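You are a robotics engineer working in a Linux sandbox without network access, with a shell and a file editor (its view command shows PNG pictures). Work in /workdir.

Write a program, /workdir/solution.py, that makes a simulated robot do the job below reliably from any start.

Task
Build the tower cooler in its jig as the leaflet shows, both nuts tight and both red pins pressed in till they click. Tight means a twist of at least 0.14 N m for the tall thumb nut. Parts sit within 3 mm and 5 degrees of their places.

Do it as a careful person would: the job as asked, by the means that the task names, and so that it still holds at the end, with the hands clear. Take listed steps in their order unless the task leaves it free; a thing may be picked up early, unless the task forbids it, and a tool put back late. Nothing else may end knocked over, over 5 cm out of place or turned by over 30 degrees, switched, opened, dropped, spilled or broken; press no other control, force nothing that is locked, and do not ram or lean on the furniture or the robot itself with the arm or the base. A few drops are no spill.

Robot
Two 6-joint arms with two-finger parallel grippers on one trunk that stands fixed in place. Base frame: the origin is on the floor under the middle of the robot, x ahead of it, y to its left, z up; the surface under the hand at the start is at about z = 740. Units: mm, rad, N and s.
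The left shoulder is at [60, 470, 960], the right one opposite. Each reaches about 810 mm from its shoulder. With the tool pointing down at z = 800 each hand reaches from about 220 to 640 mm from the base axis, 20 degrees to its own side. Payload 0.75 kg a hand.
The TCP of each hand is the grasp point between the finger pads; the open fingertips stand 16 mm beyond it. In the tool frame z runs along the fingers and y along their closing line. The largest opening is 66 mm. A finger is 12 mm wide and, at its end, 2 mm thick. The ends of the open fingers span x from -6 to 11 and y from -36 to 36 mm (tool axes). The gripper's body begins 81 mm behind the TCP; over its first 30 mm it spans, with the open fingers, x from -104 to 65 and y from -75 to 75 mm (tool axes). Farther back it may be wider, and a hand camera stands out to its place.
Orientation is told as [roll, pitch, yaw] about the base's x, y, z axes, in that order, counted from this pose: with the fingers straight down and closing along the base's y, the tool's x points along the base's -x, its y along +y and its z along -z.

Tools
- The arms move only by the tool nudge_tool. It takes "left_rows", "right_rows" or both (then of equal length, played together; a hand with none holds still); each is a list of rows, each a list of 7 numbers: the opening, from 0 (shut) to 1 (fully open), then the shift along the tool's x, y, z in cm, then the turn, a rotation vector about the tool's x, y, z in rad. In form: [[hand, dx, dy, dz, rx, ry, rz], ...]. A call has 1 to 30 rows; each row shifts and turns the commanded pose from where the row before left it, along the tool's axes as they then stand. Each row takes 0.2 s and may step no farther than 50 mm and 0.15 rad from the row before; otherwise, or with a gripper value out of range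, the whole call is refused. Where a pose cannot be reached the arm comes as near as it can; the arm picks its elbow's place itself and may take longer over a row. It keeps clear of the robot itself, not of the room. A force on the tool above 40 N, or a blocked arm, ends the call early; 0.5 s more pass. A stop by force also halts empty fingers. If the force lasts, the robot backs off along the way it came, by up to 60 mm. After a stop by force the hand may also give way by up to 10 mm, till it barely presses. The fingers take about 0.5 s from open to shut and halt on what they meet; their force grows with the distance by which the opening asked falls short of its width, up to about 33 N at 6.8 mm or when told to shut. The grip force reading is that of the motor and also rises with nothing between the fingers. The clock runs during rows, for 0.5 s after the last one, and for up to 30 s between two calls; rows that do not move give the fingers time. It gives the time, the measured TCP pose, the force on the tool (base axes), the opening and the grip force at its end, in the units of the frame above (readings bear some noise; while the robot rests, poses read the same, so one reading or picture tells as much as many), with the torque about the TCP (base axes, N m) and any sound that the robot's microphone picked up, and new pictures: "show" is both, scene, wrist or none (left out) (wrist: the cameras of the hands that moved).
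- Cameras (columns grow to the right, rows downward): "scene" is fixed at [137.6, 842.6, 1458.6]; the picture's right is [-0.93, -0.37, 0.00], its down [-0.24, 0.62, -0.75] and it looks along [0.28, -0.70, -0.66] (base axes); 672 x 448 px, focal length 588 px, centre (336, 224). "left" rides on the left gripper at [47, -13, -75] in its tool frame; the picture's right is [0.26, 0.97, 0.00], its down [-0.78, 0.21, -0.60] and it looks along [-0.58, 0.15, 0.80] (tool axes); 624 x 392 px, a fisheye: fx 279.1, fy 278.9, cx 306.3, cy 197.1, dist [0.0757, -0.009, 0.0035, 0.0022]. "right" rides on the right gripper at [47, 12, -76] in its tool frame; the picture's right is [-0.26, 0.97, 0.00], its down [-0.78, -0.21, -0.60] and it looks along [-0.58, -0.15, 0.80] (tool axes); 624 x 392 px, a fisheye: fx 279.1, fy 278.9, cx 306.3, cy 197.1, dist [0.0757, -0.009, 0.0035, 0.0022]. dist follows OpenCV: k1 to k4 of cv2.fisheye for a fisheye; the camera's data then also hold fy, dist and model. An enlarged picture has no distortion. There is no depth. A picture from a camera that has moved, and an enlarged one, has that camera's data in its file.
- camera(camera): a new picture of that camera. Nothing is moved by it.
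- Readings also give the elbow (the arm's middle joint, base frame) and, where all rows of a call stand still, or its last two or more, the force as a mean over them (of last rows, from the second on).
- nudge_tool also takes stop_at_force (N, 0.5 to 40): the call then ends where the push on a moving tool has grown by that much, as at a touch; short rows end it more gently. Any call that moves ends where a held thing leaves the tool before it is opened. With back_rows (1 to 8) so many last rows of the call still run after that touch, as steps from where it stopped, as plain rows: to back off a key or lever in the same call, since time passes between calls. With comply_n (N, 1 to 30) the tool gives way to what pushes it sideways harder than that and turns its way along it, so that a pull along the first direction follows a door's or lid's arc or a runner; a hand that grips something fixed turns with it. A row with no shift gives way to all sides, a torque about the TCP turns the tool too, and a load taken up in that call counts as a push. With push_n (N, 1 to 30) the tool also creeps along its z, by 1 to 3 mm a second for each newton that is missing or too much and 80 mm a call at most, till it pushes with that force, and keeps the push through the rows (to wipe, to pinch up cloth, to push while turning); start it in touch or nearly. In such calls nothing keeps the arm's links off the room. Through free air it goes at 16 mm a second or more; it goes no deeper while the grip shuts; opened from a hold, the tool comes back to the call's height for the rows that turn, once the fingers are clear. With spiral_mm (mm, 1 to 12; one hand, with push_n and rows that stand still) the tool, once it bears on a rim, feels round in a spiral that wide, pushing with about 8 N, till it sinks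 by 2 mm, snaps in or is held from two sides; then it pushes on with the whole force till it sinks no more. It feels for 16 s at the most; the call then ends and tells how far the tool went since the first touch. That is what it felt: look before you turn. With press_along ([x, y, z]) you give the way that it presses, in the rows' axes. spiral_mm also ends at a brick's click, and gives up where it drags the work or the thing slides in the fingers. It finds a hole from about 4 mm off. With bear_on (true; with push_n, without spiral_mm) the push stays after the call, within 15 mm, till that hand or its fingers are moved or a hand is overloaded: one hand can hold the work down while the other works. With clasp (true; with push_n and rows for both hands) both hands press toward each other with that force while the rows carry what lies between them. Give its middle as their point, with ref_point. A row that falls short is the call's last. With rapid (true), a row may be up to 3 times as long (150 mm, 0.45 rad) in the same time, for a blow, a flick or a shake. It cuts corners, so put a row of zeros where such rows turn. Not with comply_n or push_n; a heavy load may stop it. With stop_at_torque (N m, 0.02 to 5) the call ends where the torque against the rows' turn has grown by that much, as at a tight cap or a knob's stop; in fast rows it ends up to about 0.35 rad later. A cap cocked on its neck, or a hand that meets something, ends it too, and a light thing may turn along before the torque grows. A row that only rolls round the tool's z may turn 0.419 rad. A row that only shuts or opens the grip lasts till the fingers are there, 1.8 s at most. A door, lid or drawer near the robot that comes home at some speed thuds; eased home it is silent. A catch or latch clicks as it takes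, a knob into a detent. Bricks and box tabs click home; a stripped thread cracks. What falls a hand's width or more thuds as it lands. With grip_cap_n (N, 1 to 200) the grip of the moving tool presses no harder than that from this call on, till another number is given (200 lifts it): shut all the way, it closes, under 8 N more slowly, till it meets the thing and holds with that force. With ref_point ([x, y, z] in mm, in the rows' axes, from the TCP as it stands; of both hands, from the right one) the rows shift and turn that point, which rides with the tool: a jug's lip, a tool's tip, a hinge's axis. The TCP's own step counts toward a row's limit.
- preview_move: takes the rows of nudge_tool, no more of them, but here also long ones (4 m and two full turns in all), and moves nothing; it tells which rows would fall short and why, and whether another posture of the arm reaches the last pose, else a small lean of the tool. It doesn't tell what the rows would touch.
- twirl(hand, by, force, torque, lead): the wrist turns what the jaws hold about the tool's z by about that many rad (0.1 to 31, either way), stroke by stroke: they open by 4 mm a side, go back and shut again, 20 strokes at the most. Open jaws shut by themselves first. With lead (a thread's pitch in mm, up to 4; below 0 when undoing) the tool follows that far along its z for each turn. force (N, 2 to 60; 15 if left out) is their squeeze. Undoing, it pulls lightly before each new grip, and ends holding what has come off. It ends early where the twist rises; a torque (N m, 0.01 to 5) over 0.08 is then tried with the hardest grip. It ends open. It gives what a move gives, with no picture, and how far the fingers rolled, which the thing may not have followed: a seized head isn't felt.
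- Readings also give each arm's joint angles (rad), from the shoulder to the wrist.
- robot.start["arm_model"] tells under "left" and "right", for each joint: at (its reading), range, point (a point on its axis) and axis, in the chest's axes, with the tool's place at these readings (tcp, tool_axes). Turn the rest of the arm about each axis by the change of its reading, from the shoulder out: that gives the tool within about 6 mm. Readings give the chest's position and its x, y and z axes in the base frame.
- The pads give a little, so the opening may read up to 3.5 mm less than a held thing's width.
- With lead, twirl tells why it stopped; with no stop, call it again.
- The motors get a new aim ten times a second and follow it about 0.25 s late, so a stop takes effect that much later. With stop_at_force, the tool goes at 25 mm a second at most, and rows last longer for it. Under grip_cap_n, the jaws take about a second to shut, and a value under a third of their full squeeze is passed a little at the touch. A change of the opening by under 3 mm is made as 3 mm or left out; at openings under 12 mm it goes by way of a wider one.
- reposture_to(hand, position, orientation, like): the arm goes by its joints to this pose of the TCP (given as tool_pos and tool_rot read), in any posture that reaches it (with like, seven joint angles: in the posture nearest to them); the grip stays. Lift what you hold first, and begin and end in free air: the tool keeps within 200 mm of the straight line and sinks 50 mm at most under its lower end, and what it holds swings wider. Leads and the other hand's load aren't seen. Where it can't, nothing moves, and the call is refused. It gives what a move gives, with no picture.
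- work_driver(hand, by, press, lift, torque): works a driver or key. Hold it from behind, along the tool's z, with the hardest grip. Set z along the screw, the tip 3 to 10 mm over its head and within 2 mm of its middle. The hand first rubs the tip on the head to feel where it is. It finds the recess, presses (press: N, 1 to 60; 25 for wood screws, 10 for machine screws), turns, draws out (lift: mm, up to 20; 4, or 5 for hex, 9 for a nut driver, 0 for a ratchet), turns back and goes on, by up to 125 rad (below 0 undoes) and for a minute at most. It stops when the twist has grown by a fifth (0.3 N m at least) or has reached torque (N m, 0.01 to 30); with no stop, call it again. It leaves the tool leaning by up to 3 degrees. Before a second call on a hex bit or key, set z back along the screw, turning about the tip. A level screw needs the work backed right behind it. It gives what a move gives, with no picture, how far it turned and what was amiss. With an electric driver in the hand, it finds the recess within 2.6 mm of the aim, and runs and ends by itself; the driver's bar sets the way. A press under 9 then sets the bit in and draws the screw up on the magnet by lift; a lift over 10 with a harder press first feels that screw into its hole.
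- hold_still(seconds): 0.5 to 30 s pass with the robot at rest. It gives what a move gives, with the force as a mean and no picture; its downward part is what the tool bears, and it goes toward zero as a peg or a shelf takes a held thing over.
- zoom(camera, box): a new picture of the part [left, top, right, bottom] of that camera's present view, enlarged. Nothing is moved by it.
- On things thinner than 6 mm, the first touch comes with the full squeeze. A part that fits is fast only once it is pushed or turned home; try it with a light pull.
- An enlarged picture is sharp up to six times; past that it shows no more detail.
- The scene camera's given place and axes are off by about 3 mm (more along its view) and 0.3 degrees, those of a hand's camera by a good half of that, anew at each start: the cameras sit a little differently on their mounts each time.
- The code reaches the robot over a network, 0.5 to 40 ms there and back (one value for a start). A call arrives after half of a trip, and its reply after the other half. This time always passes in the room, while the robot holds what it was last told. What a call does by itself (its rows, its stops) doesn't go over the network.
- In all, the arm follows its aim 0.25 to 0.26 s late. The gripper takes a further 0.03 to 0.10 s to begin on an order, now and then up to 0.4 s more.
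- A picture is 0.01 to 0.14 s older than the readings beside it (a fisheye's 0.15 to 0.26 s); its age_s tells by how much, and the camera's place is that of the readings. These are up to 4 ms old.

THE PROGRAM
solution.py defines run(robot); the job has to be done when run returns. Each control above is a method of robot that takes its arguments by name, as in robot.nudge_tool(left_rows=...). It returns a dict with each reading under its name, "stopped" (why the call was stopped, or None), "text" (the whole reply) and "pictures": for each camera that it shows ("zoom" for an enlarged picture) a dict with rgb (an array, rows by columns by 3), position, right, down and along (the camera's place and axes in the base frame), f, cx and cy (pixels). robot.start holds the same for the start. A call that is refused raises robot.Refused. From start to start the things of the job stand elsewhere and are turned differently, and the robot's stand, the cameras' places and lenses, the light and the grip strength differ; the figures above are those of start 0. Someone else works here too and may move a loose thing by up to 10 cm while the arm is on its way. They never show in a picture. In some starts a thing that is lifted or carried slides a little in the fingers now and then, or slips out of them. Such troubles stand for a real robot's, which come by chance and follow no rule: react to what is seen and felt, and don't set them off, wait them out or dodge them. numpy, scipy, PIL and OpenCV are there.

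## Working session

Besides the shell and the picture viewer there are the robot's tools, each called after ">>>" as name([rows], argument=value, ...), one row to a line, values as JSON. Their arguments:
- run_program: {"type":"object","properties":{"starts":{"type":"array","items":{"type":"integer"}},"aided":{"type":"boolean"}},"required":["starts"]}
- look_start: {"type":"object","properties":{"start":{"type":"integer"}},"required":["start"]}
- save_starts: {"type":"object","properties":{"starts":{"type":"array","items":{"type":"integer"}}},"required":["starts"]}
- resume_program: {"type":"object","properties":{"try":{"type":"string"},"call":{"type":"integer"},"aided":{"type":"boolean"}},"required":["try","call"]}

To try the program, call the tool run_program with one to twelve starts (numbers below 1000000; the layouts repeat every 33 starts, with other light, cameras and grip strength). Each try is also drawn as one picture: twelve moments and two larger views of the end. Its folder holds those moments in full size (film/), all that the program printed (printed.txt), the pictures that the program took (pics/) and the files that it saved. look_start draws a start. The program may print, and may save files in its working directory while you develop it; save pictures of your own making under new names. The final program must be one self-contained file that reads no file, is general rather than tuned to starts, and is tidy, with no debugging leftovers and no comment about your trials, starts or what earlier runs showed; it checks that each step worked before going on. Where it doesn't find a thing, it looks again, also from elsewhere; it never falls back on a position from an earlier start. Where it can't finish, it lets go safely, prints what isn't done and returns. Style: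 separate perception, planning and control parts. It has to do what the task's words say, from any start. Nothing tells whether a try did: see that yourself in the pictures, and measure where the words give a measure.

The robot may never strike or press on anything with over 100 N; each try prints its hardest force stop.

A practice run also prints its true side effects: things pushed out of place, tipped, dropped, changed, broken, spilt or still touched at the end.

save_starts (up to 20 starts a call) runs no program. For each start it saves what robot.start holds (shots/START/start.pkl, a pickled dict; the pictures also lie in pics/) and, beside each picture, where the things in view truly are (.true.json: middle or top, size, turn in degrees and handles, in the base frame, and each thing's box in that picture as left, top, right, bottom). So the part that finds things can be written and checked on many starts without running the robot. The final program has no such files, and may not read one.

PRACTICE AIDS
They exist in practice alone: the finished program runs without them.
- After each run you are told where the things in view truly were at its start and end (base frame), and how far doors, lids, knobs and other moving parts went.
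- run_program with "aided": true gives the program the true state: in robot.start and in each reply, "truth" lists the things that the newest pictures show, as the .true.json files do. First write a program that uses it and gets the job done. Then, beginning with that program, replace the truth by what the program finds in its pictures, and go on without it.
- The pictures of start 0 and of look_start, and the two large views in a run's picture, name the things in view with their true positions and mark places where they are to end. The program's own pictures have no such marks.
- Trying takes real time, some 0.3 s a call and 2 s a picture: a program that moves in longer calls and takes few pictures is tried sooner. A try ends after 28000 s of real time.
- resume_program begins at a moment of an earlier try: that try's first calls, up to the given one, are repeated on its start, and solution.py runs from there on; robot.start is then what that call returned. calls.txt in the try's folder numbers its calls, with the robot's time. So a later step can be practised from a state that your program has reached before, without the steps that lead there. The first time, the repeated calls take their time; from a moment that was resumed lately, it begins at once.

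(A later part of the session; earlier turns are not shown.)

```bash
cd /workdir; cat src/a_geometry.py src/b_parts.py src/c_kinematics.py
```

```text
import itertools

import cv2
import numpy as np
from scipy.spatial import ConvexHull
from scipy.spatial.transform import Rotation

cv2.setNumThreads(1)

# =====================================================================================
# Geometry (mm, rad; a pose is a 4 x 4 matrix)
# =====================================================================================

TABLE = 740.0
UP = np.array([0.0, 0.0, 1.0])
rad = np.radians


def rot_x(a):
    c, s = np.cos(a), np.sin(a)
    return np.array([[1.0, 0, 0], [0, c, -s], [0, s, c]])


def rot_y(a):
    c, s = np.cos(a), np.sin(a)
    return np.array([[c, 0, s], [0, 1.0, 0], [-s, 0, c]])


def rot_z(a):
    c, s = np.cos(a), np.sin(a)
    return np.array([[c, -s, 0], [s, c, 0], [0, 0, 1.0]])


def rot_vec(v):
    return cv2.Rodrigues(np.asarray(v, float))[0]


def vec_of(R):
    return Rotation.from_matrix(R).as_rotvec()


def pose(R=None, p=(0, 0, 0)):
    T = np.eye(4)
    if R is not None:
        T[:3, :3] = R
    T[:3, 3] = p
    return T


def shift(x=0.0, y=0.0, z=0.0):
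    return pose(None, (x, y, z))


def inv(T):
    return pose(T[:3, :3].T, -T[:3, :3].T @ T[:3, 3])


def carry(T, points):
    return np.asarray(points) @ T[:3, :3].T + T[:3, 3]


def step(v):
    """The pose of a small step: a shift and a rotation vector."""
    return pose(rot_vec(v[3:]), v[:3])


def gap(A, B):
    """The step, in A's axes, that leads from A to B."""
    D = inv(A) @ B
    return np.r_[D[:3, 3], vec_of(D[:3, :3])]


def blend(A, B, t):
    return A @ step(gap(A, B) * t)


def skew(v):
    return np.array([[0, -v[2], v[1]], [v[2], 0, -v[0]], [-v[1], v[0], 0]])


def adjoint(T):
    """Turns a step told in T's own axes into one told in the axes that T is given in."""
    R = T[:3, :3]
    return np.block([[R, skew(T[:3, 3]) @ R], [np.zeros((3, 3)), R]])


def norm(v):
    return float(np.sqrt(np.dot(v, v)))


def unit(v):
    return np.asarray(v, float) / (np.linalg.norm(v, axis=-1, keepdims=True) + 1e-12)


def wrap(a):
    return (a + np.pi) % (2 * np.pi) - np.pi


def across(axis):
    """Two unit vectors at right angles to the axis and to each other."""
    u = unit(np.cross(axis, (1.0, 0, 0) if abs(axis[0]) < 0.9 else (0, 1.0, 0)))
    return u, np.cross(axis, u)


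def spread(shift_mm, turn_deg):
    """The covariance of a step with these standard deviations."""
    return np.diag(np.r_[np.ones(3) * shift_mm, rad(np.ones(3) * turn_deg)] ** 2)


def patch(a, b, c, pitch):
    """Points on a triangle, no farther apart than the pitch."""
    a, b, c = min(((a, b, c), (b, c, a), (c, a, b)), key=lambda t: norm(t[2] - t[1]))
    along, over = (np.linspace(0, 1, int(length / pitch) + 2) for length in (max(norm(b - a), norm(c - a)), norm(c - b)))
    return (a + along[:, None, None] * (b - a + over[:, None] * (c - b))).reshape(-1, 3)


class Shape:
    """A rigid body: convex solids that hide and block, and the outlines that a camera sees."""

    FACES = 14

    def __init__(self):
        self.hulls, self.lines, self.rods = [], [], []

    def hull(self, points):
        self.hulls.append(np.asarray(points, float))
        return self

    def line(self, *points):
        self.lines += [(a, b) for a, b in zip(points, points[1:])]
        return self

    def prism(self, outline, axis, lo, hi, open_below=False, drawn=True):
        """A convex outline pushed along an axis; open_below leaves out its lowest edges."""
        a, b = (np.insert(np.array(outline, float), axis, v, axis=1) for v in (lo, hi))
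        floor = min(a[:, 2].min(), b[:, 2].min())
        for p, q in zip(np.r_[a, b, a], np.r_[np.roll(a, 1, 0), np.roll(b, 1, 0), b]):
            if drawn and not (open_below and max(p[2], q[2]) < floor + 1e-6):
                self.line(p, q)
        return self.hull(np.r_[a, b])

    def box(self, x, y, z, **how):
        """Each extent is a pair of limits, or a half width about the middle."""
        x, y, z = ((-v, v) if np.isscalar(v) else v for v in (x, y, z))
        return self.prism([(x[0], y[0]), (x[1], y[0]), (x[1], y[1]), (x[0], y[1])], 2, *z, **how)

    def ring(self, centre, radius, axis=(0, 0, 1.0), sides=16):
        u, v = across(unit(axis))
        a = np.linspace(0, 2 * np.pi, sides + 1)[:, None]
        radius = radius / np.cos(np.pi / sides)
        return self.line(*(np.array(centre) + radius * (np.cos(a) * u + np.sin(a) * v)))

    def rod(self, a, b, radius, end_radius=None):
        """A cylinder or cone, whose outline depends on the view."""
        a, b = np.array(a, float), np.array(b, float)
        end_radius = radius if end_radius is None else end_radius
        self.rods.append(np.r_[a, b, radius, end_radius])
        u, v = across(unit(b - a))
        t = np.linspace(0, 2 * np.pi, 12, endpoint=False)[:, None]
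        ring = np.cos(t) * u + np.sin(t) * v
        return self.hull(np.r_[a + radius * ring, b + end_radius * ring])

    def add(self, other, T):
        """Take over another shape's solids and outlines, placed at T."""
        self.hulls += [carry(T, h) for h in other.hulls]
        self.lines += [(carry(T, a), carry(T, b)) for a, b in other.lines]
        self.rods += [np.r_[carry(T, r[:3]), carry(T, r[3:6]), r[6:]] for r in other.rods]
        return self

    def done(self, pitch=3.5):
        """Work out the face planes, the bounds and a cloud of points on the surface."""
        self.segments = np.array(self.lines, float).reshape(-1, 2, 3)
        self.planes = np.tile([0, 0, 0, -1e4], (len(self.hulls), self.FACES, 1)).astype(float)
        cloud = []
        for planes, corners in zip(self.planes, self.hulls):
            hull = ConvexHull(corners)
            faces = hull.equations[np.unique(hull.equations.round(2) + 0.0, axis=0, return_index=True)[1]]
            planes[:len(faces)] = faces[:self.FACES]
            cloud += [patch(*triangle, 0.8 * pitch) for triangle in corners[hull.simplices]]
        cloud = np.concatenate(self.hulls + cloud)
        self.cloud = cloud[np.unique((cloud / pitch).round() @ (1, 1e3, 1e6), return_index=True)[1]]
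        self.corners = np.concatenate(self.hulls)
        self.lows = np.array([h.min(0) for h in self.hulls])
        self.highs = np.array([h.max(0) for h in self.hulls])
        self.middle = (self.lows.min(0) + self.highs.max(0)) / 2
        self.radius = float(np.linalg.norm(self.corners - self.middle, axis=1).max())
        return self

    def outline(self, eye):
        """All straight pieces of edges and of the rods' contours, seen from the eye."""
        if not self.rods:
            return self.segments
        rods = np.array(self.rods)
        a, b = rods[:, :3], rods[:, 3:6]
        axis = unit(b - a)
        to_eye = eye - a - axis * ((eye - a) * axis).sum(1, keepdims=True)
        away = np.linalg.norm(to_eye, axis=1, keepdims=True) + 1e-9
        taper = (rods[:, 7:] - rods[:, 6:7]) / np.linalg.norm(b - a, axis=1, keepdims=True)
        c = np.clip((rods[:, 6:7] + taper * ((eye - a) * axis).sum(1, keepdims=True)) / away, -1, 1)
        sides = [(c * to_eye + s * np.sqrt(1 - c * c) * np.cross(axis, to_eye)) / away for s in (1, -1)]
        pieces = [np.stack([a + rods[:, 6:7] * n, b + rods[:, 7:] * n], 1) for n in sides]
        return np.concatenate([self.segments, *pieces])

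    def hides(self, eye, points, margin=-0.2):
        """Which of the points the solids, grown by the margin, hide from the eye."""
        hidden = np.zeros(len(points), bool)
        rays = points - eye
        rays[np.abs(rays) < 1e-6] = 1e-6
        t0 = (self.lows[:, None] - margin - eye) / rays
        t1 = (self.highs[:, None] + margin - eye) / rays
        enter, leave = np.minimum(t0, t1).max(2), np.maximum(t0, t1).min(2)
        solid, ray = np.nonzero((enter < leave) & (enter < 1) & (leave > 0))
        if len(ray):
            planes = self.planes[solid]
            height = planes[..., :3] @ eye + planes[..., 3] - margin
            slope = np.einsum("ijk,ik->ij", planes[..., :3], rays[ray])
            slope[np.abs(slope) < 1e-9] = 1e-9
            t = -height / slope
            enter = np.where(slope < 0, t, 0).max(1)
            leave = np.where(slope > 0, t, 1).min(1)
            hidden[ray[np.maximum(enter, 0) < np.minimum(leave, 1)]] = True
        return hidden

    def distance(self, points, limit):
        """About the least distance of the points from the solids, up to the limit."""
        points = points[((points > self.lows.min(0) - limit) & (points < self.highs.max(0) + limit)).all(1)]
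        near = ((points > self.lows[:, None] - limit) & (points < self.highs[:, None] + limit)).all(2)
        solid, point = np.nonzero(near)
        if not len(point):
            return limit
        planes = self.planes[solid]
        heights = np.einsum("ijk,ik->ij", planes[..., :3], points[point]) + planes[..., 3]
        boxed = np.maximum(self.lows[solid] - points[point], points[point] - self.highs[solid])
        outside = np.where(boxed.max(1) > 0, np.linalg.norm(np.maximum(boxed, 0), axis=1), -np.inf)
        return min(limit, float(np.maximum(heights.max(1), outside).min()))


# =====================================================================================
# The things of the job: their shapes, where they can be gripped and where they belong
# =====================================================================================

def twice(half):
    return Shape().add(half, pose()).add(half, pose(rot_z(np.pi)))


def comb(shape, slots, half_slot, half_length, y, z, bevel=(0.0, 0.0)):
    """Teeth along x, with slots between them whose mouths are bevelled."""
    sides = [-half_length, *(x + s * half_slot for x in slots for s in (-1, 1)), half_length]
    for a, b in zip(sides[::2], sides[1::2]):
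        left = [(a + bevel[0], z[1]), (a, z[1] - bevel[1])] if a > -half_length and bevel[0] else [(a, z[1])]
        right = [(b, z[1] - bevel[1]), (b - bevel[0], z[1])] if b < half_length and bevel[0] else [(b, z[1])]
        shape.prism([(a, z[0]), (b, z[0]), *right, *left], 1, *y)
    return shape


PIPE_PLACES = (-16.0, 0.0, 16.0)
RACK_PLACES = (-37.0, 0.0, 37.0)
LEG, STUD, PEG, PIPE_LENGTH = 32.0, 56.0, 17.0, 109.0
PACK_HEIGHT, JIG_FLOOR, JIG_TOP = 9.0, 6.3, 46.7


def jig_shape():
    half = Shape().prism([(66.2, JIG_FLOOR), (76.1, JIG_FLOOR), (76.1, 15.5), (69, 15.5), (66.2, 8)], 1, -16, 16)
    half.prism([(35.5, JIG_FLOOR), (42.1, JIG_FLOOR), (42.1, JIG_TOP), (37.1, JIG_TOP), (35.5, 42.3)], 0, -27, 27)
    comb(half, PIPE_PLACES, 3.25, 27, (20.5, 35.5), (JIG_FLOOR, JIG_TOP), (1.7, 2.9))
    return twice(half.box(11.6, (55, 76.7), (0, 2), open_below=True)).box(80, 55.1, (1.2, JIG_FLOOR - 0.1))


def rack_shape():
    half = comb(Shape().box(46.8, (35.6, 42), (4, 35.7)), RACK_PLACES, 4.0, 46.8, (20.5, 35.6), (4, 35.7))
    return twice(half.box(11.6, (45, 66.7), (0, 1.3), open_below=True)).box(49.8, 45, (0, 4))


def block_shape():
    half = Shape().box(11.6, (38.8, 60.5), (0, 1.3), open_below=True).ring((0, 21.4, 15.5), 3.0)
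    return twice(half).box(12.5, 38.8, (0, 15.5))


def leaflet_shape():
    """The origin is the middle of the board's foot; it leans back along x."""
    board = Shape().box((0, 3), 215, (0, 380))
    return Shape().add(board, pose(rot_y(rad(28.5)))).box((0, 200), 215, (0, 3), drawn=False)


def base_shape():
    half = Shape().box((25.3, 66), 11.6, (0, 3.5)).rod((STUD, 0, 3.5), (STUD, 0, 30), 2.75).ring((STUD, 0, 31), 2.1)
    for y in (20, -20):
        half.line((0, y, 0), (25.3, y, 0), (25.3, y, 9.2))
    block = twice(half).box(25.3, 20, (0, 9.2), drawn=False)
    return comb(block, PIPE_PLACES, 3.1, 25.3, (-20, 20), (9.2, 14.2), (1.0, 2.8))


def pipe_shape():
    bend = [(0, LEG - 11.2 * (1 - np.sin(a)), 14.2 - 11.2 * np.cos(a)) for a in np.linspace(0, np.pi / 2, 4)]
    half, path = Shape(), [(0, 0, 3), *bend, (0, LEG, 101.2)]
    for a, b in zip(path, path[1:]):
        half.rod(a, b, 2.85)
    return twice(half.rod(path[-1], (0, LEG, PIPE_LENGTH), 2.85, 0.8))


def bridge_shape():
    half = Shape().box((46, 66), 11.9, (0, 10.6)).ring((STUD, 0, 15.5), 3.55)
    return twice(half).box(66, 14.8, (10.6, 15.5)).box(20.9, 14, (15.5, 35.7))


def nut_shape():
    shape = Shape().rod((0, 0, 0), (0, 0, 19.3), 6.8).rod((0, 0, 20), (0, 0, 32.3), 10.8)
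    for z, radius in ((0, 6.8), (0, 3.2), (20, 10.8), (32.3, 10.8), (33, 3.2)):
        shape.ring((0, 0, z), radius)
    return shape


def plate_shape(height, hole):
    shape = Shape().box(25, 45, (0, height))
    for x, y in itertools.product(PIPE_PLACES, (-LEG, LEG)):
        shape.ring((x, y, height), hole)
    return shape


def cover_shape():
    half = Shape().ring((PEG, 0, 8), 2.85)
    for y in (-15, 15):
        half.rod((PEG, y, 8), (PEG, y, 13), 2.45).rod((PEG, y, 13), (PEG, y, 16), 2.45, 1.0)
    return plate_shape(8.0, 3.55).add(twice(half), pose())


def fan_shape():
    """The lip points along -x."""
    shape = Shape().box(7.4, 30, (0, 60.3)).box((-25.9, 7.4), 22.3, (60.6, 63.7)).box((0.5, 7.4), 14, (63.7, 81.5))
    for y in (-15.1, 0, 15.1):
        shape.ring((-16.5, y, 63.7), 2.9)
    return shape.ring((-7.4, 0, 30), 28.2, (1, 0, 0), 32).ring((7.4, 0, 30), 28.2, (1, 0, 0), 32)


def pin_shape():
    shape = Shape().rod((0, 0, 0), (0, 0, 4), 1.0, 2.4).rod((0, 0, 4), (0, 0, 11), 2.4).rod((0, 0, 12), (0, 0, 25), 7.5)
    return shape.ring((0, 0, 12), 7.5).ring((0, 0, 25), 7.5)


FINGER_TIP, FULL_OPENING = 16.0, 66.0
CAMERA_PLACES = ((47.0, 12.5, -75.5), (47.0, -12.5, -75.5))


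def finger_shape():
    """The finger on the tool's +y side, shut: solids between cross sections (z, x limits, y limits)."""
    sections = [(FINGER_TIP, (-5.3, 5.3), (0, 2)), (-30, (-20, 17.5), (3.3, 22.3)), (-45, (-25, 28), (4.5, 24.7)),
                (-58, (-26, 25), (5.5, 25.3)), (-58.1, (-20, 20), (6, 25.3)), (-72, (-20, 20), (6.5, 25.3))]
    corners = [[(x, y, z) for x in xs for y in ys] for z, xs, ys in sections]
    return Shape().hull(corners[0] + corners[1]).hull(sum(corners[1:4], [])).hull(corners[4] + corners[5])


def palm_shape():
    """The rest of the gripper: rail, camera, bracket and wrist."""
    shape = Shape().box(20, 75, (-96, -73)).box((-27, 33), 75, (-102, -96)).box((20, 42), 18, (-92, -80))
    shape.box((41, 66), 24, (-93, -70)).box((-106, 0), 24, (-150, -98))
    return shape.rod((0, 0, -100), (0, 0, -135), 30).rod((0, 0, -135), (0, 0, -235), 42)


FINGERS = [finger_shape().done(), Shape().add(finger_shape(), np.diag([1.0, -1, 1, 1])).done()]
PALM = palm_shape().done()
FOREARM = Shape().rod((0, 0, 0), (0, 0, 300), 40).done()


def fingers_at(opening):
    return [(finger, shift(y=side * opening / 2)) for finger, side in zip(FINGERS, (1, -1))]


class Grip:
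    """The tool's pose in a part's axes, the width between the pads, and how little it is liked."""

    def __init__(self, T, width, cost):
        self.T, self.width, self.cost = T, width, cost


def grips(spot, closing, width, leans, bite=0.0, cost=0.0, down=(0, 0, -1.0)):
    """Grips that lean by these degrees about the closing line.

    The fingertips end `bite` beyond the spot; without one, their lower corners are level with it."""
    found, closing, down = [], np.array(closing, float), np.array(down, float)
    for lean in rad(np.array(leans, float)):
        z = rot_vec(closing * lean) @ down
        tip = spot + (bite * z if bite else -5.5 * abs(np.sin(lean)) * down)
        for y in (closing, -closing):
            found.append(Grip(pose(np.c_[np.cross(y, z), y, z], tip - FINGER_TIP * z), width, cost))
    return found


class Kind:
    """`turns` counts the turns about z that leave the shape as it was; `rests` are its poses on a table, the usual one first."""

    def __init__(self, name, shape, count=1, turns=2, rests=(pose(),), holds=(), pitch=3.5):
        self.name, self.shape, self.count, self.rests = name, shape.done(pitch), count, rests
        self.twins = np.array([pose(rot_z(2 * np.pi * k / turns)) for k in range(turns)])
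        self.round = turns > 2
        self.foot = self.shape.cloud[self.shape.cloud[:, 2] < 12][::3]
        self.grips = [Grip(grip.T, grip.width, grip.cost + 8 * self.hidden_in(grip) ** 2) for grip in holds]

    def hidden_in(self, grip):
        """How much of the part's foot the fingers hide from the hand's camera."""
        seen = [np.any([finger.hides(carry(inv(U), eye), carry(inv(grip.T @ U), self.foot), 1.0)
                        for finger, U in fingers_at(grip.width)], axis=0) for eye in CAMERA_PLACES]
        return np.mean(seen)

    def __repr__(self):
        return self.name


def lying(height, tilt=90.0):
    return pose(rot_y(rad(tilt)), (0, 0, height))


X_LINE, Y_LINE = (1, 0, 0), (0, 1, 0)
LEANS = (0, -7, 7, -14, 14, -21, 21, -28, 28, -35, 35, -42, 42)
PLATE_GRIPS = [g for y in (0, -12, 12) for g in grips((0, y, 1.2), X_LINE, 50, LEANS, cost=abs(y) / 8)]

NUT_HEAD, NUT_BITE, PIN_HEIGHT = 22.0, 4.0, 25.0

JIG = Kind("jig", jig_shape())
RACK = Kind("pipe rack", rack_shape())
BLOCK = Kind("pin block", block_shape())
LEAFLET = Kind("leaflet", leaflet_shape(), turns=1, pitch=12)
BASE = Kind("base", base_shape(), holds=[
    g for y in (0, -6, 6, -11, 11) for g in grips((0, y, 5.5), X_LINE, 50.6, LEANS, cost=abs(y) / 8)])
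PIPE = Kind("heat pipe", pipe_shape(), 3, rests=(lying(2.85),), holds=grips((0, LEG, 90), Y_LINE, 6, (*LEANS, -49, 49), bite=10))
BRIDGE = Kind("bridge", bridge_shape(), holds=[
    g for z in (22, 27) for g in grips((0, 0, z), X_LINE, 42, LEANS, cost=(z - 22) / 8)])
NUT = Kind("thumb nut", nut_shape(), 2, 24, (lying(8.85, 84), pose()), holds=(
    grips((0, 0, 26.5), Y_LINE, NUT_HEAD, range(0, 91, 5), bite=5) + grips((0, 0, 30), Y_LINE, NUT_HEAD, range(10, 35, 3), 3.5, 1.0)))
COPPER_PACK = Kind("copper pack", plate_shape(8.4, 3.35), 2, holds=PLATE_GRIPS)
ALUMINIUM_PACK = Kind("aluminium pack", plate_shape(8.4, 3.35), 5, holds=PLATE_GRIPS)
COVER = Kind("cover", cover_shape(), holds=PLATE_GRIPS)
FAN = Kind("fan", fan_shape(), 2, 1, holds=grips((4, 0, 66.5), X_LINE, 7, LEANS) + grips((4, 0, 66.5), Y_LINE, 28, LEANS, cost=1))
PIN = Kind("red pin", pin_shape(), 2, 24, (lying(7.5),), grips((0, 0, 19), Y_LINE, 15, range(0, 91, 5), bite=3))
FIXTURES = (JIG, RACK, BLOCK, LEAFLET)
PLATES = (COPPER_PACK, ALUMINIUM_PACK, COVER)
PARTS = (BASE, PIPE, BRIDGE, NUT, *PLATES, FAN, PIN)


class Seat:
    """Where a part comes to rest in the jig by its own weight.

    It first meets its guides `entry` above that, and may be let go `short` above it, to slide home.
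    A nut or pin then has `travel` to go."""

    def __init__(self, kind, x, z, entry, short=0.0, travel=0.0, yaw=0.0, aside=0.0):
        self.kind, self.entry, self.short, self.aside = kind, entry, short, aside
        self.home = pose(rot_z(yaw), (x, 0, z))
        self.T = shift(z=travel) @ self.home


def leaflet_steps():
    """The seats in the leaflet's order."""
    base, pipes, bridge, packs = 7.4, 16.6, 12.0, 47.5
    tips, cover = pipes + PIPE_LENGTH, packs + 7 * PACK_HEIGHT
    plates = [COPPER_PACK] * 2 + [ALUMINIUM_PACK] * 5 + [COVER]
    return [Seat(BASE, 0, base, JIG_TOP - base, 6),
            *(Seat(PIPE, x, pipes, JIG_TOP - pipes, 6) for x in PIPE_PLACES[::-1]),
            Seat(BRIDGE, 0, bridge, 26.5, 14),
            *(Seat(NUT, x, bridge + 15.5, 5.5, travel=5.5) for x in (STUD, -STUD)),
            *(Seat(kind, 0, z, tips - z, min(20, cover - z)) for kind, z in zip(plates, packs + PACK_HEIGHT * np.arange(8))),
            *(Seat(FAN, side * (PEG + 16.5), cover + 8 - 60.6, 8, yaw=yaw, aside=side * 5) for side, yaw in ((1, 0), (-1, np.pi))),
            *(Seat(PIN, side * PEG, cover, 7, travel=4) for side in (1, -1))]


# =====================================================================================
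# Kinematics of one arm
# =====================================================================================

POINTING_DOWN = np.diag([-1.0, 1, -1])


def read_pose(reply, hand):
    R = Rotation.from_euler("xyz", reply[hand + "_tool_rot"]).as_matrix() @ POINTING_DOWN
    return pose(R, reply[hand + "_tool_pos"])


def camera_pose(picture):
    u, _, v = np.linalg.svd(np.array([picture["right"], picture["down"], picture["along"]]).T)
    return pose(u @ v, picture["position"])


class Chain:
    """Shoulder, elbow and a spherical wrist, always in the posture with the elbow up."""

    UPPER, CRANK, FORE, HAND = np.hypot(300, 60), np.arctan2(60, 300), 300.0, 200.0
    REACH = 599.0
    LOW = np.array([-2.9, -1.7, 0.2, -2.75, 0.2, -3.0])
    HIGH = np.array([2.9, 1.2, 2.8, 2.75, 2.12, 3.0])

    def __init__(self, hand, offset):
        self.side, self.offset = 1 if hand == "right" else -1, offset
        self.shoulder = np.array([60.0, -470.0 * self.side, 960.0])

    def links(self, q):
        """The forearm's frame, the tool's pose, and each joint's axis and a point on it."""
        s = self.side
        swing = rot_z(s * q[0])
        elbow = self.shoulder + swing @ rot_y(q[1]) @ (60.0, 0, 300.0)
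        fore = swing @ rot_y(q[1] + q[2])
        wrist = elbow + self.FORE * fore[:, 2]
        rolled = fore @ rot_z(s * q[3])
        R = rolled @ rot_y(q[4]) @ rot_z(s * q[5])
        axes = [s * UP, swing[:, 1], swing[:, 1], s * fore[:, 2], rolled[:, 1], s * R[:, 2]]
        points = [self.shoulder, self.shoulder, elbow, wrist, wrist, wrist]
        return pose(fore, elbow), pose(R, wrist + self.HAND * R[:, 2]), np.array(axes), np.array(points)

    def pose(self, q):
        return self.links(q)[1]

    def slopes(self, q):
        """The tool's step, in its own axes, for a turn of each joint."""
        _, T, axes, points = self.links(q)
        return np.c_[np.cross(axes, T[:3, 3] - points) @ T[:3, :3], axes @ T[:3, :3]].T

    def span(self, T):
        return np.linalg.norm(T[..., :3, 3] - self.HAND * T[..., :3, 2] - self.shoulder, axis=-1)

    def joints(self, T, reach=605.5):
        """The angles for one pose or an array of them; a wrist beyond the reach is drawn in."""
        x, y, z = np.moveaxis(T[..., :3, 3] - self.HAND * T[..., :3, 2] - self.shoulder, -1, 0)
        d = np.clip(self.span(T), 50, reach)
        swing = np.arctan2(y, x)
        lift = np.arctan2(np.hypot(x, y), z) - self.CRANK - np.arccos(
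            (self.UPPER ** 2 + d * d - self.FORE ** 2) / (2 * self.UPPER * d))
        bend = self.CRANK + np.arccos((d * d - self.UPPER ** 2 - self.FORE ** 2) / (2 * self.UPPER * self.FORE))
        ca, sa, cp, sp = np.cos(swing), np.sin(swing), np.cos(lift + bend), np.sin(lift + bend)
        fore = np.stack([ca * cp, sa * cp, -sp, -sa, ca, 0 * ca, ca * sp, sa * sp, cp], -1)
        M = fore.reshape(*fore.shape[:-1], 3, 3) @ T[..., :3, :3]
        return np.stack([self.side * swing, lift, bend, self.side * np.arctan2(M[..., 1, 2], M[..., 0, 2]),
                         np.arccos(np.clip(M[..., 2, 2], -1, 1)),
                         self.side * np.arctan2(M[..., 2, 1], -M[..., 2, 0])], -1)

    def strain(self, T):
        """How awkward the posture is: 0 when easy, infinite out of reach."""
        q, spare = self.joints(T) - self.offset.value, self.REACH - self.span(T)
        room = np.minimum(q - self.LOW, self.HIGH - q)
        cost = (np.maximum(1 - room / 0.3, 0) ** 2).sum(-1) * 2 + np.maximum(1 - spare / 30, 0) ** 2 * 2
        return np.where((room.min(-1) > 0) & (spare > 0), cost + 0.25 * q[..., 3] ** 2, np.inf)
```

```bash
cd /workdir; cat src/d_edges.py src/e_world.py
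```

```text
# =====================================================================================
# Perception: fitting shapes to the edges of a picture
# =====================================================================================

class View:
    """A pinhole picture. `at` is where its camera is thought to be, in the base frame."""

    BINS = 8

    def __init__(self, picture, at):
        self.rgb = picture["rgb"]
        self.f, self.centre = picture["f"], np.array([picture["cx"], picture["cy"]]) - 0.5
        self.size = np.array(self.rgb.shape[1::-1])
        self.at = at
        self.screens = []
        self.tone = cv2.GaussianBlur(np.sqrt((self.rgb.astype(np.float32) + 6) / 261), (0, 0), 0.8)
        self._maps = {}

    def pixels(self, points):
        """Where points, given in the camera's axes, show."""
        return points[..., :2] / np.maximum(points[..., 2:], 1.0) * self.f + self.centre

    def project(self, points):
        return self.pixels(carry(inv(self.at), points))

    def inside(self, uv, border=3):
        return ((uv > border) & (uv < self.size - 1 - border)).all(-1)

    def on_level(self, uv, z):
        """The point at height z that shows at the pixel."""
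        ray = np.insert((np.asarray(uv, float) - self.centre) / self.f, 2, 1.0, axis=-1) @ self.at[:3, :3].T
        return self.at[:3, 3] + ray * (z - self.at[2, 3]) / np.minimum(ray[..., 2:], -0.05)

    def edge_maps(self, scale):
        """For each edge direction, how clearly such an edge passes near each coarse pixel."""
        if scale not in self._maps:
            tone = cv2.resize(self.tone, None, fx=1 / scale, fy=1 / scale, interpolation=cv2.INTER_AREA)
            gx, gy = (cv2.Sobel(tone, cv2.CV_32F, *d, scale=1 / 8) for d in ((1, 0), (0, 1)))
            c, s = (gx * gx - gy * gy).sum(2), 2 * (gx * gy).sum(2)
            power = np.hypot(c, s) + 1e-9
            clear = power / (power + 0.035 ** 2)
            maps = []
            for a in np.arange(self.BINS) * 2 * np.pi / self.BINS:
                agree = np.maximum((c * np.float32(np.cos(a)) + s * np.float32(np.sin(a))) / power, 0)
                response = cv2.GaussianBlur(clear * agree ** 3, (0, 0), 0.8)
                maps.append(response - 0.6 * cv2.GaussianBlur(response, (0, 0), 4))
            self._maps[scale] = np.array(maps)
        return self._maps[scale]


def edge_samples(view, shape, T, others=(), count=500, pitch=3.0):
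    """Points on the shape's visible outline (its own axes), their pixels and the edge normals.

    T is the shape's pose in the camera's axes; `others` lists (shape, pose, margin) in those axes."""
    eye = inv(T)[:3, 3]
    pieces = shape.outline(eye)
    ends = carry(T, pieces)
    length = np.linalg.norm(np.diff(view.pixels(ends), axis=1)[:, 0], axis=1)
    length = np.minimum(length, 1500) * (ends[..., 2].min(1) > 15)
    total = np.cumsum(length)
    marks = np.arange(0.5, total[-1], max(pitch, total[-1] / (3 * count)))
    index = np.searchsorted(total, marks)
    t = 1 - (total[index] - marks) / length[index]
    along = pieces[index, 1] - pieces[index, 0]
    points = pieces[index, 0] + t[:, None] * along
    seen = carry(T, points)
    uv = view.pixels(seen)
    keep = np.flatnonzero(view.inside(uv))
    keep = keep[~shape.hides(eye, points[keep])]
    for other, U, margin in (*view.screens, *others):
        if len(keep):
            back = inv(U)
            keep = keep[~other.hides(back[:3, 3], carry(back, seen[keep]), margin)]
    if len(keep) > count:
        keep = keep[np.linspace(0, len(keep) - 1, count).astype(int)]
    tangent = unit(view.pixels(carry(T, points[keep] + 0.01 * unit(along[keep]))) - uv[keep])
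    return points[keep], uv[keep], tangent[:, ::-1] * (1, -1), (index[keep], t[keep])


def edge_peaks(view, uv, normals, reach, most=4):
    """The offsets and strengths of the clearest edges across each sample."""
    offsets = np.arange(-reach - 2, reach + 3, dtype=float)
    profile = 0
    for side in (-1.3, 0, 1.3):
        at = (uv + side * normals[:, ::-1] * (1, -1))[:, None] + offsets[:, None] * normals[:, None]
        profile = profile + cv2.remap(view.tone, at.astype(np.float32), None, cv2.INTER_LINEAR,
                                      borderMode=cv2.BORDER_REPLICATE)
    slope = np.linalg.norm(profile[:, 2:] - profile[:, :-2], axis=2) / 6
    before, here, after = slope[:, :-2], slope[:, 1:-1], slope[:, 2:]
    strength = np.where((here > before) & (here >= after), here, 0)
    place = offsets[2:-2] + np.clip(0.5 * (before - after) / np.minimum(before - 2 * here + after, -1e-6), -.5, .5)
    best = np.argsort(-strength, axis=1)[:, :most]
    strength = np.take_along_axis(strength, best, 1) ** 2
    return np.take_along_axis(place, best, 1), strength / (strength + 0.02 ** 2)


def edge_slopes(view, T, points, normals):
    """How far each sample moves across its edge for a small step of the shape."""
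    seen = carry(T, points)
    g = np.c_[normals, -(normals * seen[:, :2]).sum(1) / seen[:, 2]] * view.f / seen[:, 2:] @ T[:3, :3]
    return np.c_[g, np.cross(points, g)]


class Fit:
    """A fitted pose in the camera's axes, what the picture tells of it, and how well it matches."""

    def __init__(self, T, info=None, score=0.0, samples=0):
        self.T, self.score, self.samples = T, score, samples
        self.info = np.zeros((6, 6)) if info is None else info


def fit_edges(view, shape, T, doubt, others=(), reach=8, prior=None):
    """Move the shape from T, within the covariance `doubt`, till its outline lies on the picture's edges."""
    prior = T if prior is None else prior
    pull = np.linalg.inv(doubt)
    for window in [r for r in (24, 12, 6) if r < 1.5 * reach] + [3]:
        points, uv, normals, _ = edge_samples(view, shape, T, others)
        if len(points) < 12:
            return Fit(T)
        place, strength = edge_peaks(view, uv, normals, window + 1)
        for sigma in window * np.array([0.6, 0.45, 0.33, 0.25, 0.25]):
            moved = ((view.pixels(carry(T, points)) - uv) * normals).sum(1)
            miss = place - moved[:, None]
            weight = strength * np.exp(-0.5 * (miss / sigma) ** 2)
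            share = weight / (weight.sum(1, keepdims=True) + 0.15)
            J = edge_slopes(view, T, points, normals)
            trust = min(1.0, 60 / len(points)) / max(sigma, 0.75) ** 2
            info = J.T @ (J * share.sum(1)[:, None]) * trust
            push = J.T @ (share * miss).sum(1) * trust
            T = T @ step(np.linalg.solve(info + pull, push - pull @ gap(prior, T)))
    return Fit(T, info, float((strength * np.exp(-0.5 * (miss / 1.1) ** 2)).max(1).mean()), len(points))


def slide_match(view, uv, normals, reach, scale):
    """The best shift of the samples within reach (pixels) on the coarse edge maps, and its score."""
    maps = view.edge_maps(scale)
    r = int(np.ceil(reach / scale))
    bins = np.round(np.arctan2(normals[:, 1], normals[:, 0]) * view.BINS / np.pi).astype(int) % view.BINS
    xy = np.round((uv + 0.5) / scale - 0.5).astype(int)
    lo, hi = xy.min(0) - r, xy.max(0) + r + 1
    size = np.array(maps.shape[:0:-1])
    a, b = np.maximum(lo, 0), np.minimum(hi, size)
    patch = np.zeros((view.BINS, *(hi - lo)[::-1]), np.float32)
    patch[:, a[1] - lo[1]:b[1] - lo[1], a[0] - lo[0]:b[0] - lo[0]] = maps[:, a[1]:b[1], a[0]:b[0]]
    windows = np.lib.stride_tricks.sliding_window_view(patch, (2 * r + 1, 2 * r + 1), (1, 2))
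    total = windows[bins, xy[:, 1] - lo[1] - r, xy[:, 0] - lo[0] - r].mean(0)
    row, col = np.unravel_index(total.argmax(), total.shape)
    return np.array([col - r, row - r]) * scale, float(total[row, col])


def seek(view, shape, T, doubt, others=()):
    """Find the shape anywhere within the covariance about T: coarsely first, if that is wide."""
    points, uv, normals, _ = edge_samples(view, shape, T, others, 200)
    if len(points) < 12:
        return Fit(T)
    J = edge_slopes(view, T, points, normals)
    reach = min(3 * np.sqrt(np.percentile(np.einsum("ij,jk,ik->i", J, doubt, J), 90)), 200)
    start = T
    if reach > 8:
        slide, _ = slide_match(view, uv, normals, reach, 2 if reach < 30 else 4)
        weight = 20 / len(points)
        start = T @ step(np.linalg.solve(weight * J.T @ J + np.linalg.inv(doubt), weight * J.T @ (normals @ slide)))
    return fit_edges(view, shape, start, doubt, others, min(reach, 12), T)


# =====================================================================================
# Perception: a Kalman filter over the arms' errors and the things' poses
# =====================================================================================

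class Angles:
    """Errors of the six joints' readings."""

    def __init__(self):
        self.value = np.zeros(6)

    def correct(self, change):
        self.value = self.value + change


class Frame:
    def __init__(self, T):
        self.T = T

    def correct(self, change):
        self.T = self.T @ step(change)


class Thing(Frame):
    """Its pose is told in the base frame, or in that of its parent: a hand or a fixture."""

    def __init__(self, kind, T):
        super().__init__(T)
        self.kind, self.shape, self.parent = kind, kind.shape, None

    def where(self):
        return self.T if self.parent is None else self.parent.where() @ self.T

    def middle(self):
        return carry(self.where(), self.shape.middle)


class Hand:
    """What is known of one hand: its readings, their errors, its camera's mount and its load."""

    OFFSET = np.diag(rad([0.7, 0.5, 0.5, 3.0, 3.0, 3.0]) ** 2)
    SLOP = np.diag(rad([0.06, 0.06, 0.08, 0.25, 0.25, 0.25]) ** 2)
    MOUNT = spread(1.5, 0.2)

    def __init__(self, name, start):
        self.name, self.lens = name, start["pictures"][name]
        self.given_mount = inv(read_pose(start, name)) @ camera_pose(self.lens)
        self.offset, self.slop, self.mount = Angles(), Angles(), Frame(self.given_mount)
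        self.chain = Chain(name, self.offset)
        self.read(start)
        self.slop_at, self.load = self.reading, None

    def read(self, reply):
        self.reading = self.chain.joints(read_pose(reply, self.name))
        self.width = reply[self.name + "_width"]

    def error(self):
        return self.offset.value + self.slop.value

    def joints(self):
        return self.reading + self.error()

    def where(self):
        return self.chain.pose(self.joints())


def on_table(T, shift_mm, turn_deg, loose=0.15):
    """The covariance of a thing at T that may slide and turn on the table."""
    axes = np.kron(np.eye(2), T[:3, :3].T)
    return axes @ np.diag(np.r_[shift_mm, shift_mm, loose, rad([loose, loose, turn_deg])] ** 2) @ axes.T


class World:
    """All that is known of the scene, with one covariance for all of it."""

    MISFIT = spread(0.2, 0.2)

    def __init__(self, start):
        self.unknowns, self.P, self.things = [], np.zeros((0, 0)), []
        self.hands = [Hand(name, start) for name in ("left", "right")]
        for hand in self.hands:
            for unknown, doubt in ((hand.offset, hand.OFFSET), (hand.slop, hand.SLOP), (hand.mount, hand.MOUNT)):
                self.renew(unknown, doubt)

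    def renew(self, unknown, doubt):
        """Forget what ties the unknown to all others, and give it this covariance."""
        if unknown not in self.unknowns:
            unknown.slot = slice(len(self.P), len(self.P) + 6)
            self.unknowns.append(unknown)
            self.P = np.pad(self.P, (0, 6))
        self.P[unknown.slot] = self.P[:, unknown.slot] = 0
        self.loosen(unknown, doubt)

    def loosen(self, unknown, doubt):
        self.P[unknown.slot, unknown.slot] += doubt

    def put(self, thing, T, doubt, parent=None):
        if thing not in self.things:
            self.things.append(thing)
        for hand in self.hands:
            hand.load = thing if hand is parent else None if hand.load is thing else hand.load
        thing.T, thing.parent = T, parent
        self.renew(thing, doubt)
        return thing

    def forget(self, thing):
        self.put(thing, thing.where(), np.zeros((6, 6)))
        self.things.remove(thing)

    def all(self, kind):
        return [thing for thing in self.things if thing.kind is kind]

    def moved(self, hand, reading):
        """The part of a hand's error that hangs on its posture fades as the arm moves."""
        keep = np.exp(-np.abs(reading - hand.slop_at).max() / 0.8)
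        slot, hand.slop_at = hand.slop.slot, reading
        hand.slop.value = hand.slop.value * keep
        self.P[slot] *= keep
        self.P[:, slot] *= keep
        self.loosen(hand.slop, (1 - keep ** 2) * hand.SLOP)

    def update(self, model, seen, gain):
        """Take in a pose. `model` gives its expected value and slopes; `gain` is what it tells."""
        total = np.zeros(len(self.P))
        for _ in range(3):
            expected, H = model()
            S = H @ self.P @ H.T + self.MISFIT
            K = np.linalg.solve(S, H @ self.P).T
            change = K @ (gap(expected, seen) + H @ total) - total
            for unknown in self.unknowns:
                if change[unknown.slot].any():
                    unknown.correct(change[unknown.slot])
            total += change
        self.P -= K @ (S - np.linalg.inv(gain + np.linalg.inv(S))) @ K.T
        self.P = (self.P + self.P.T) / 2

    def aim_view(self, view):
        """Bring the view's camera pose up to date."""
        self.moved(view.hand, view.reading)
        view.at = view.hand.chain.pose(view.reading + view.hand.error()) @ view.hand.mount.T

    def camera_slopes(self, view, T, held=False):
        hand, H = view.hand, np.zeros((6, len(self.P)))
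        H[:, hand.mount.slot] = -adjoint(inv(T))
        if not held:
            slopes = hand.chain.slopes(view.reading + hand.error())
            H[:, hand.offset.slot] = H[:, hand.slop.slot] = -adjoint(inv(hand.mount.T @ T)) @ slopes
        return H

    def expect(self, view, thing):
        """The thing's pose in the view's axes, and its slopes over the unknowns."""
        self.aim_view(view)
        held = thing.parent is view.hand
        T = inv(view.hand.mount.T) @ thing.T if held else inv(view.at) @ thing.where()
        H = self.camera_slopes(view, T, held)
        H[:, thing.slot] = np.eye(6)
        if isinstance(thing.parent, Thing):
            H[:, thing.parent.slot] = adjoint(inv(thing.T))
        return T, H

    def camera_doubt(self, view, T):
        """What the hand's errors alone add to the covariance of a pose T in the view's axes."""
        H = self.camera_slopes(view, T)
        return H @ self.P @ H.T + self.MISFIT

    def in_front(self, view, shape, T, apart=()):
        """The things that may hide part of the shape, in the view's axes."""
        middle, found = carry(T, shape.middle), []
        for thing in self.things:
            if thing in apart or (isinstance(thing.parent, Hand) and thing.parent is not view.hand):
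                continue
            U = inv(view.hand.mount.T) @ thing.T if thing.parent is view.hand else inv(view.at) @ thing.where()
            other = carry(U, thing.shape.middle)
            along = np.clip(other @ middle / (middle @ middle), 0, 1)
            if norm(other - along * middle) < thing.shape.radius + along * shape.radius:
                found.append((thing.shape, U, 0.5 if thing.parent is view.hand else -0.3))
        return found

    def match(self, view, thing, shape=None, apart=(), start=None):
        """Fit the thing to the view within what the filter allows; nothing is taken in."""
        shape = shape or thing.shape
        T, H = self.expect(view, thing)
        doubt, others = H @ self.P @ H.T + self.MISFIT, self.in_front(view, shape, T, (thing, *apart))
        return seek(view, shape, T, doubt, others) if start is None else fit_edges(view, shape, start, doubt, others, 6, T)

    def accept(self, view, thing, fit):
        self.update(lambda: self.expect(view, thing), fit.T, fit.info)

    def observe(self, view, thing, least=0.35, **how):
        """Fit the thing, and take the fit in if it matches well enough."""
        fit = self.match(view, thing, **how)
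        if fit.score >= least:
            self.accept(view, thing, fit)
        return fit
```

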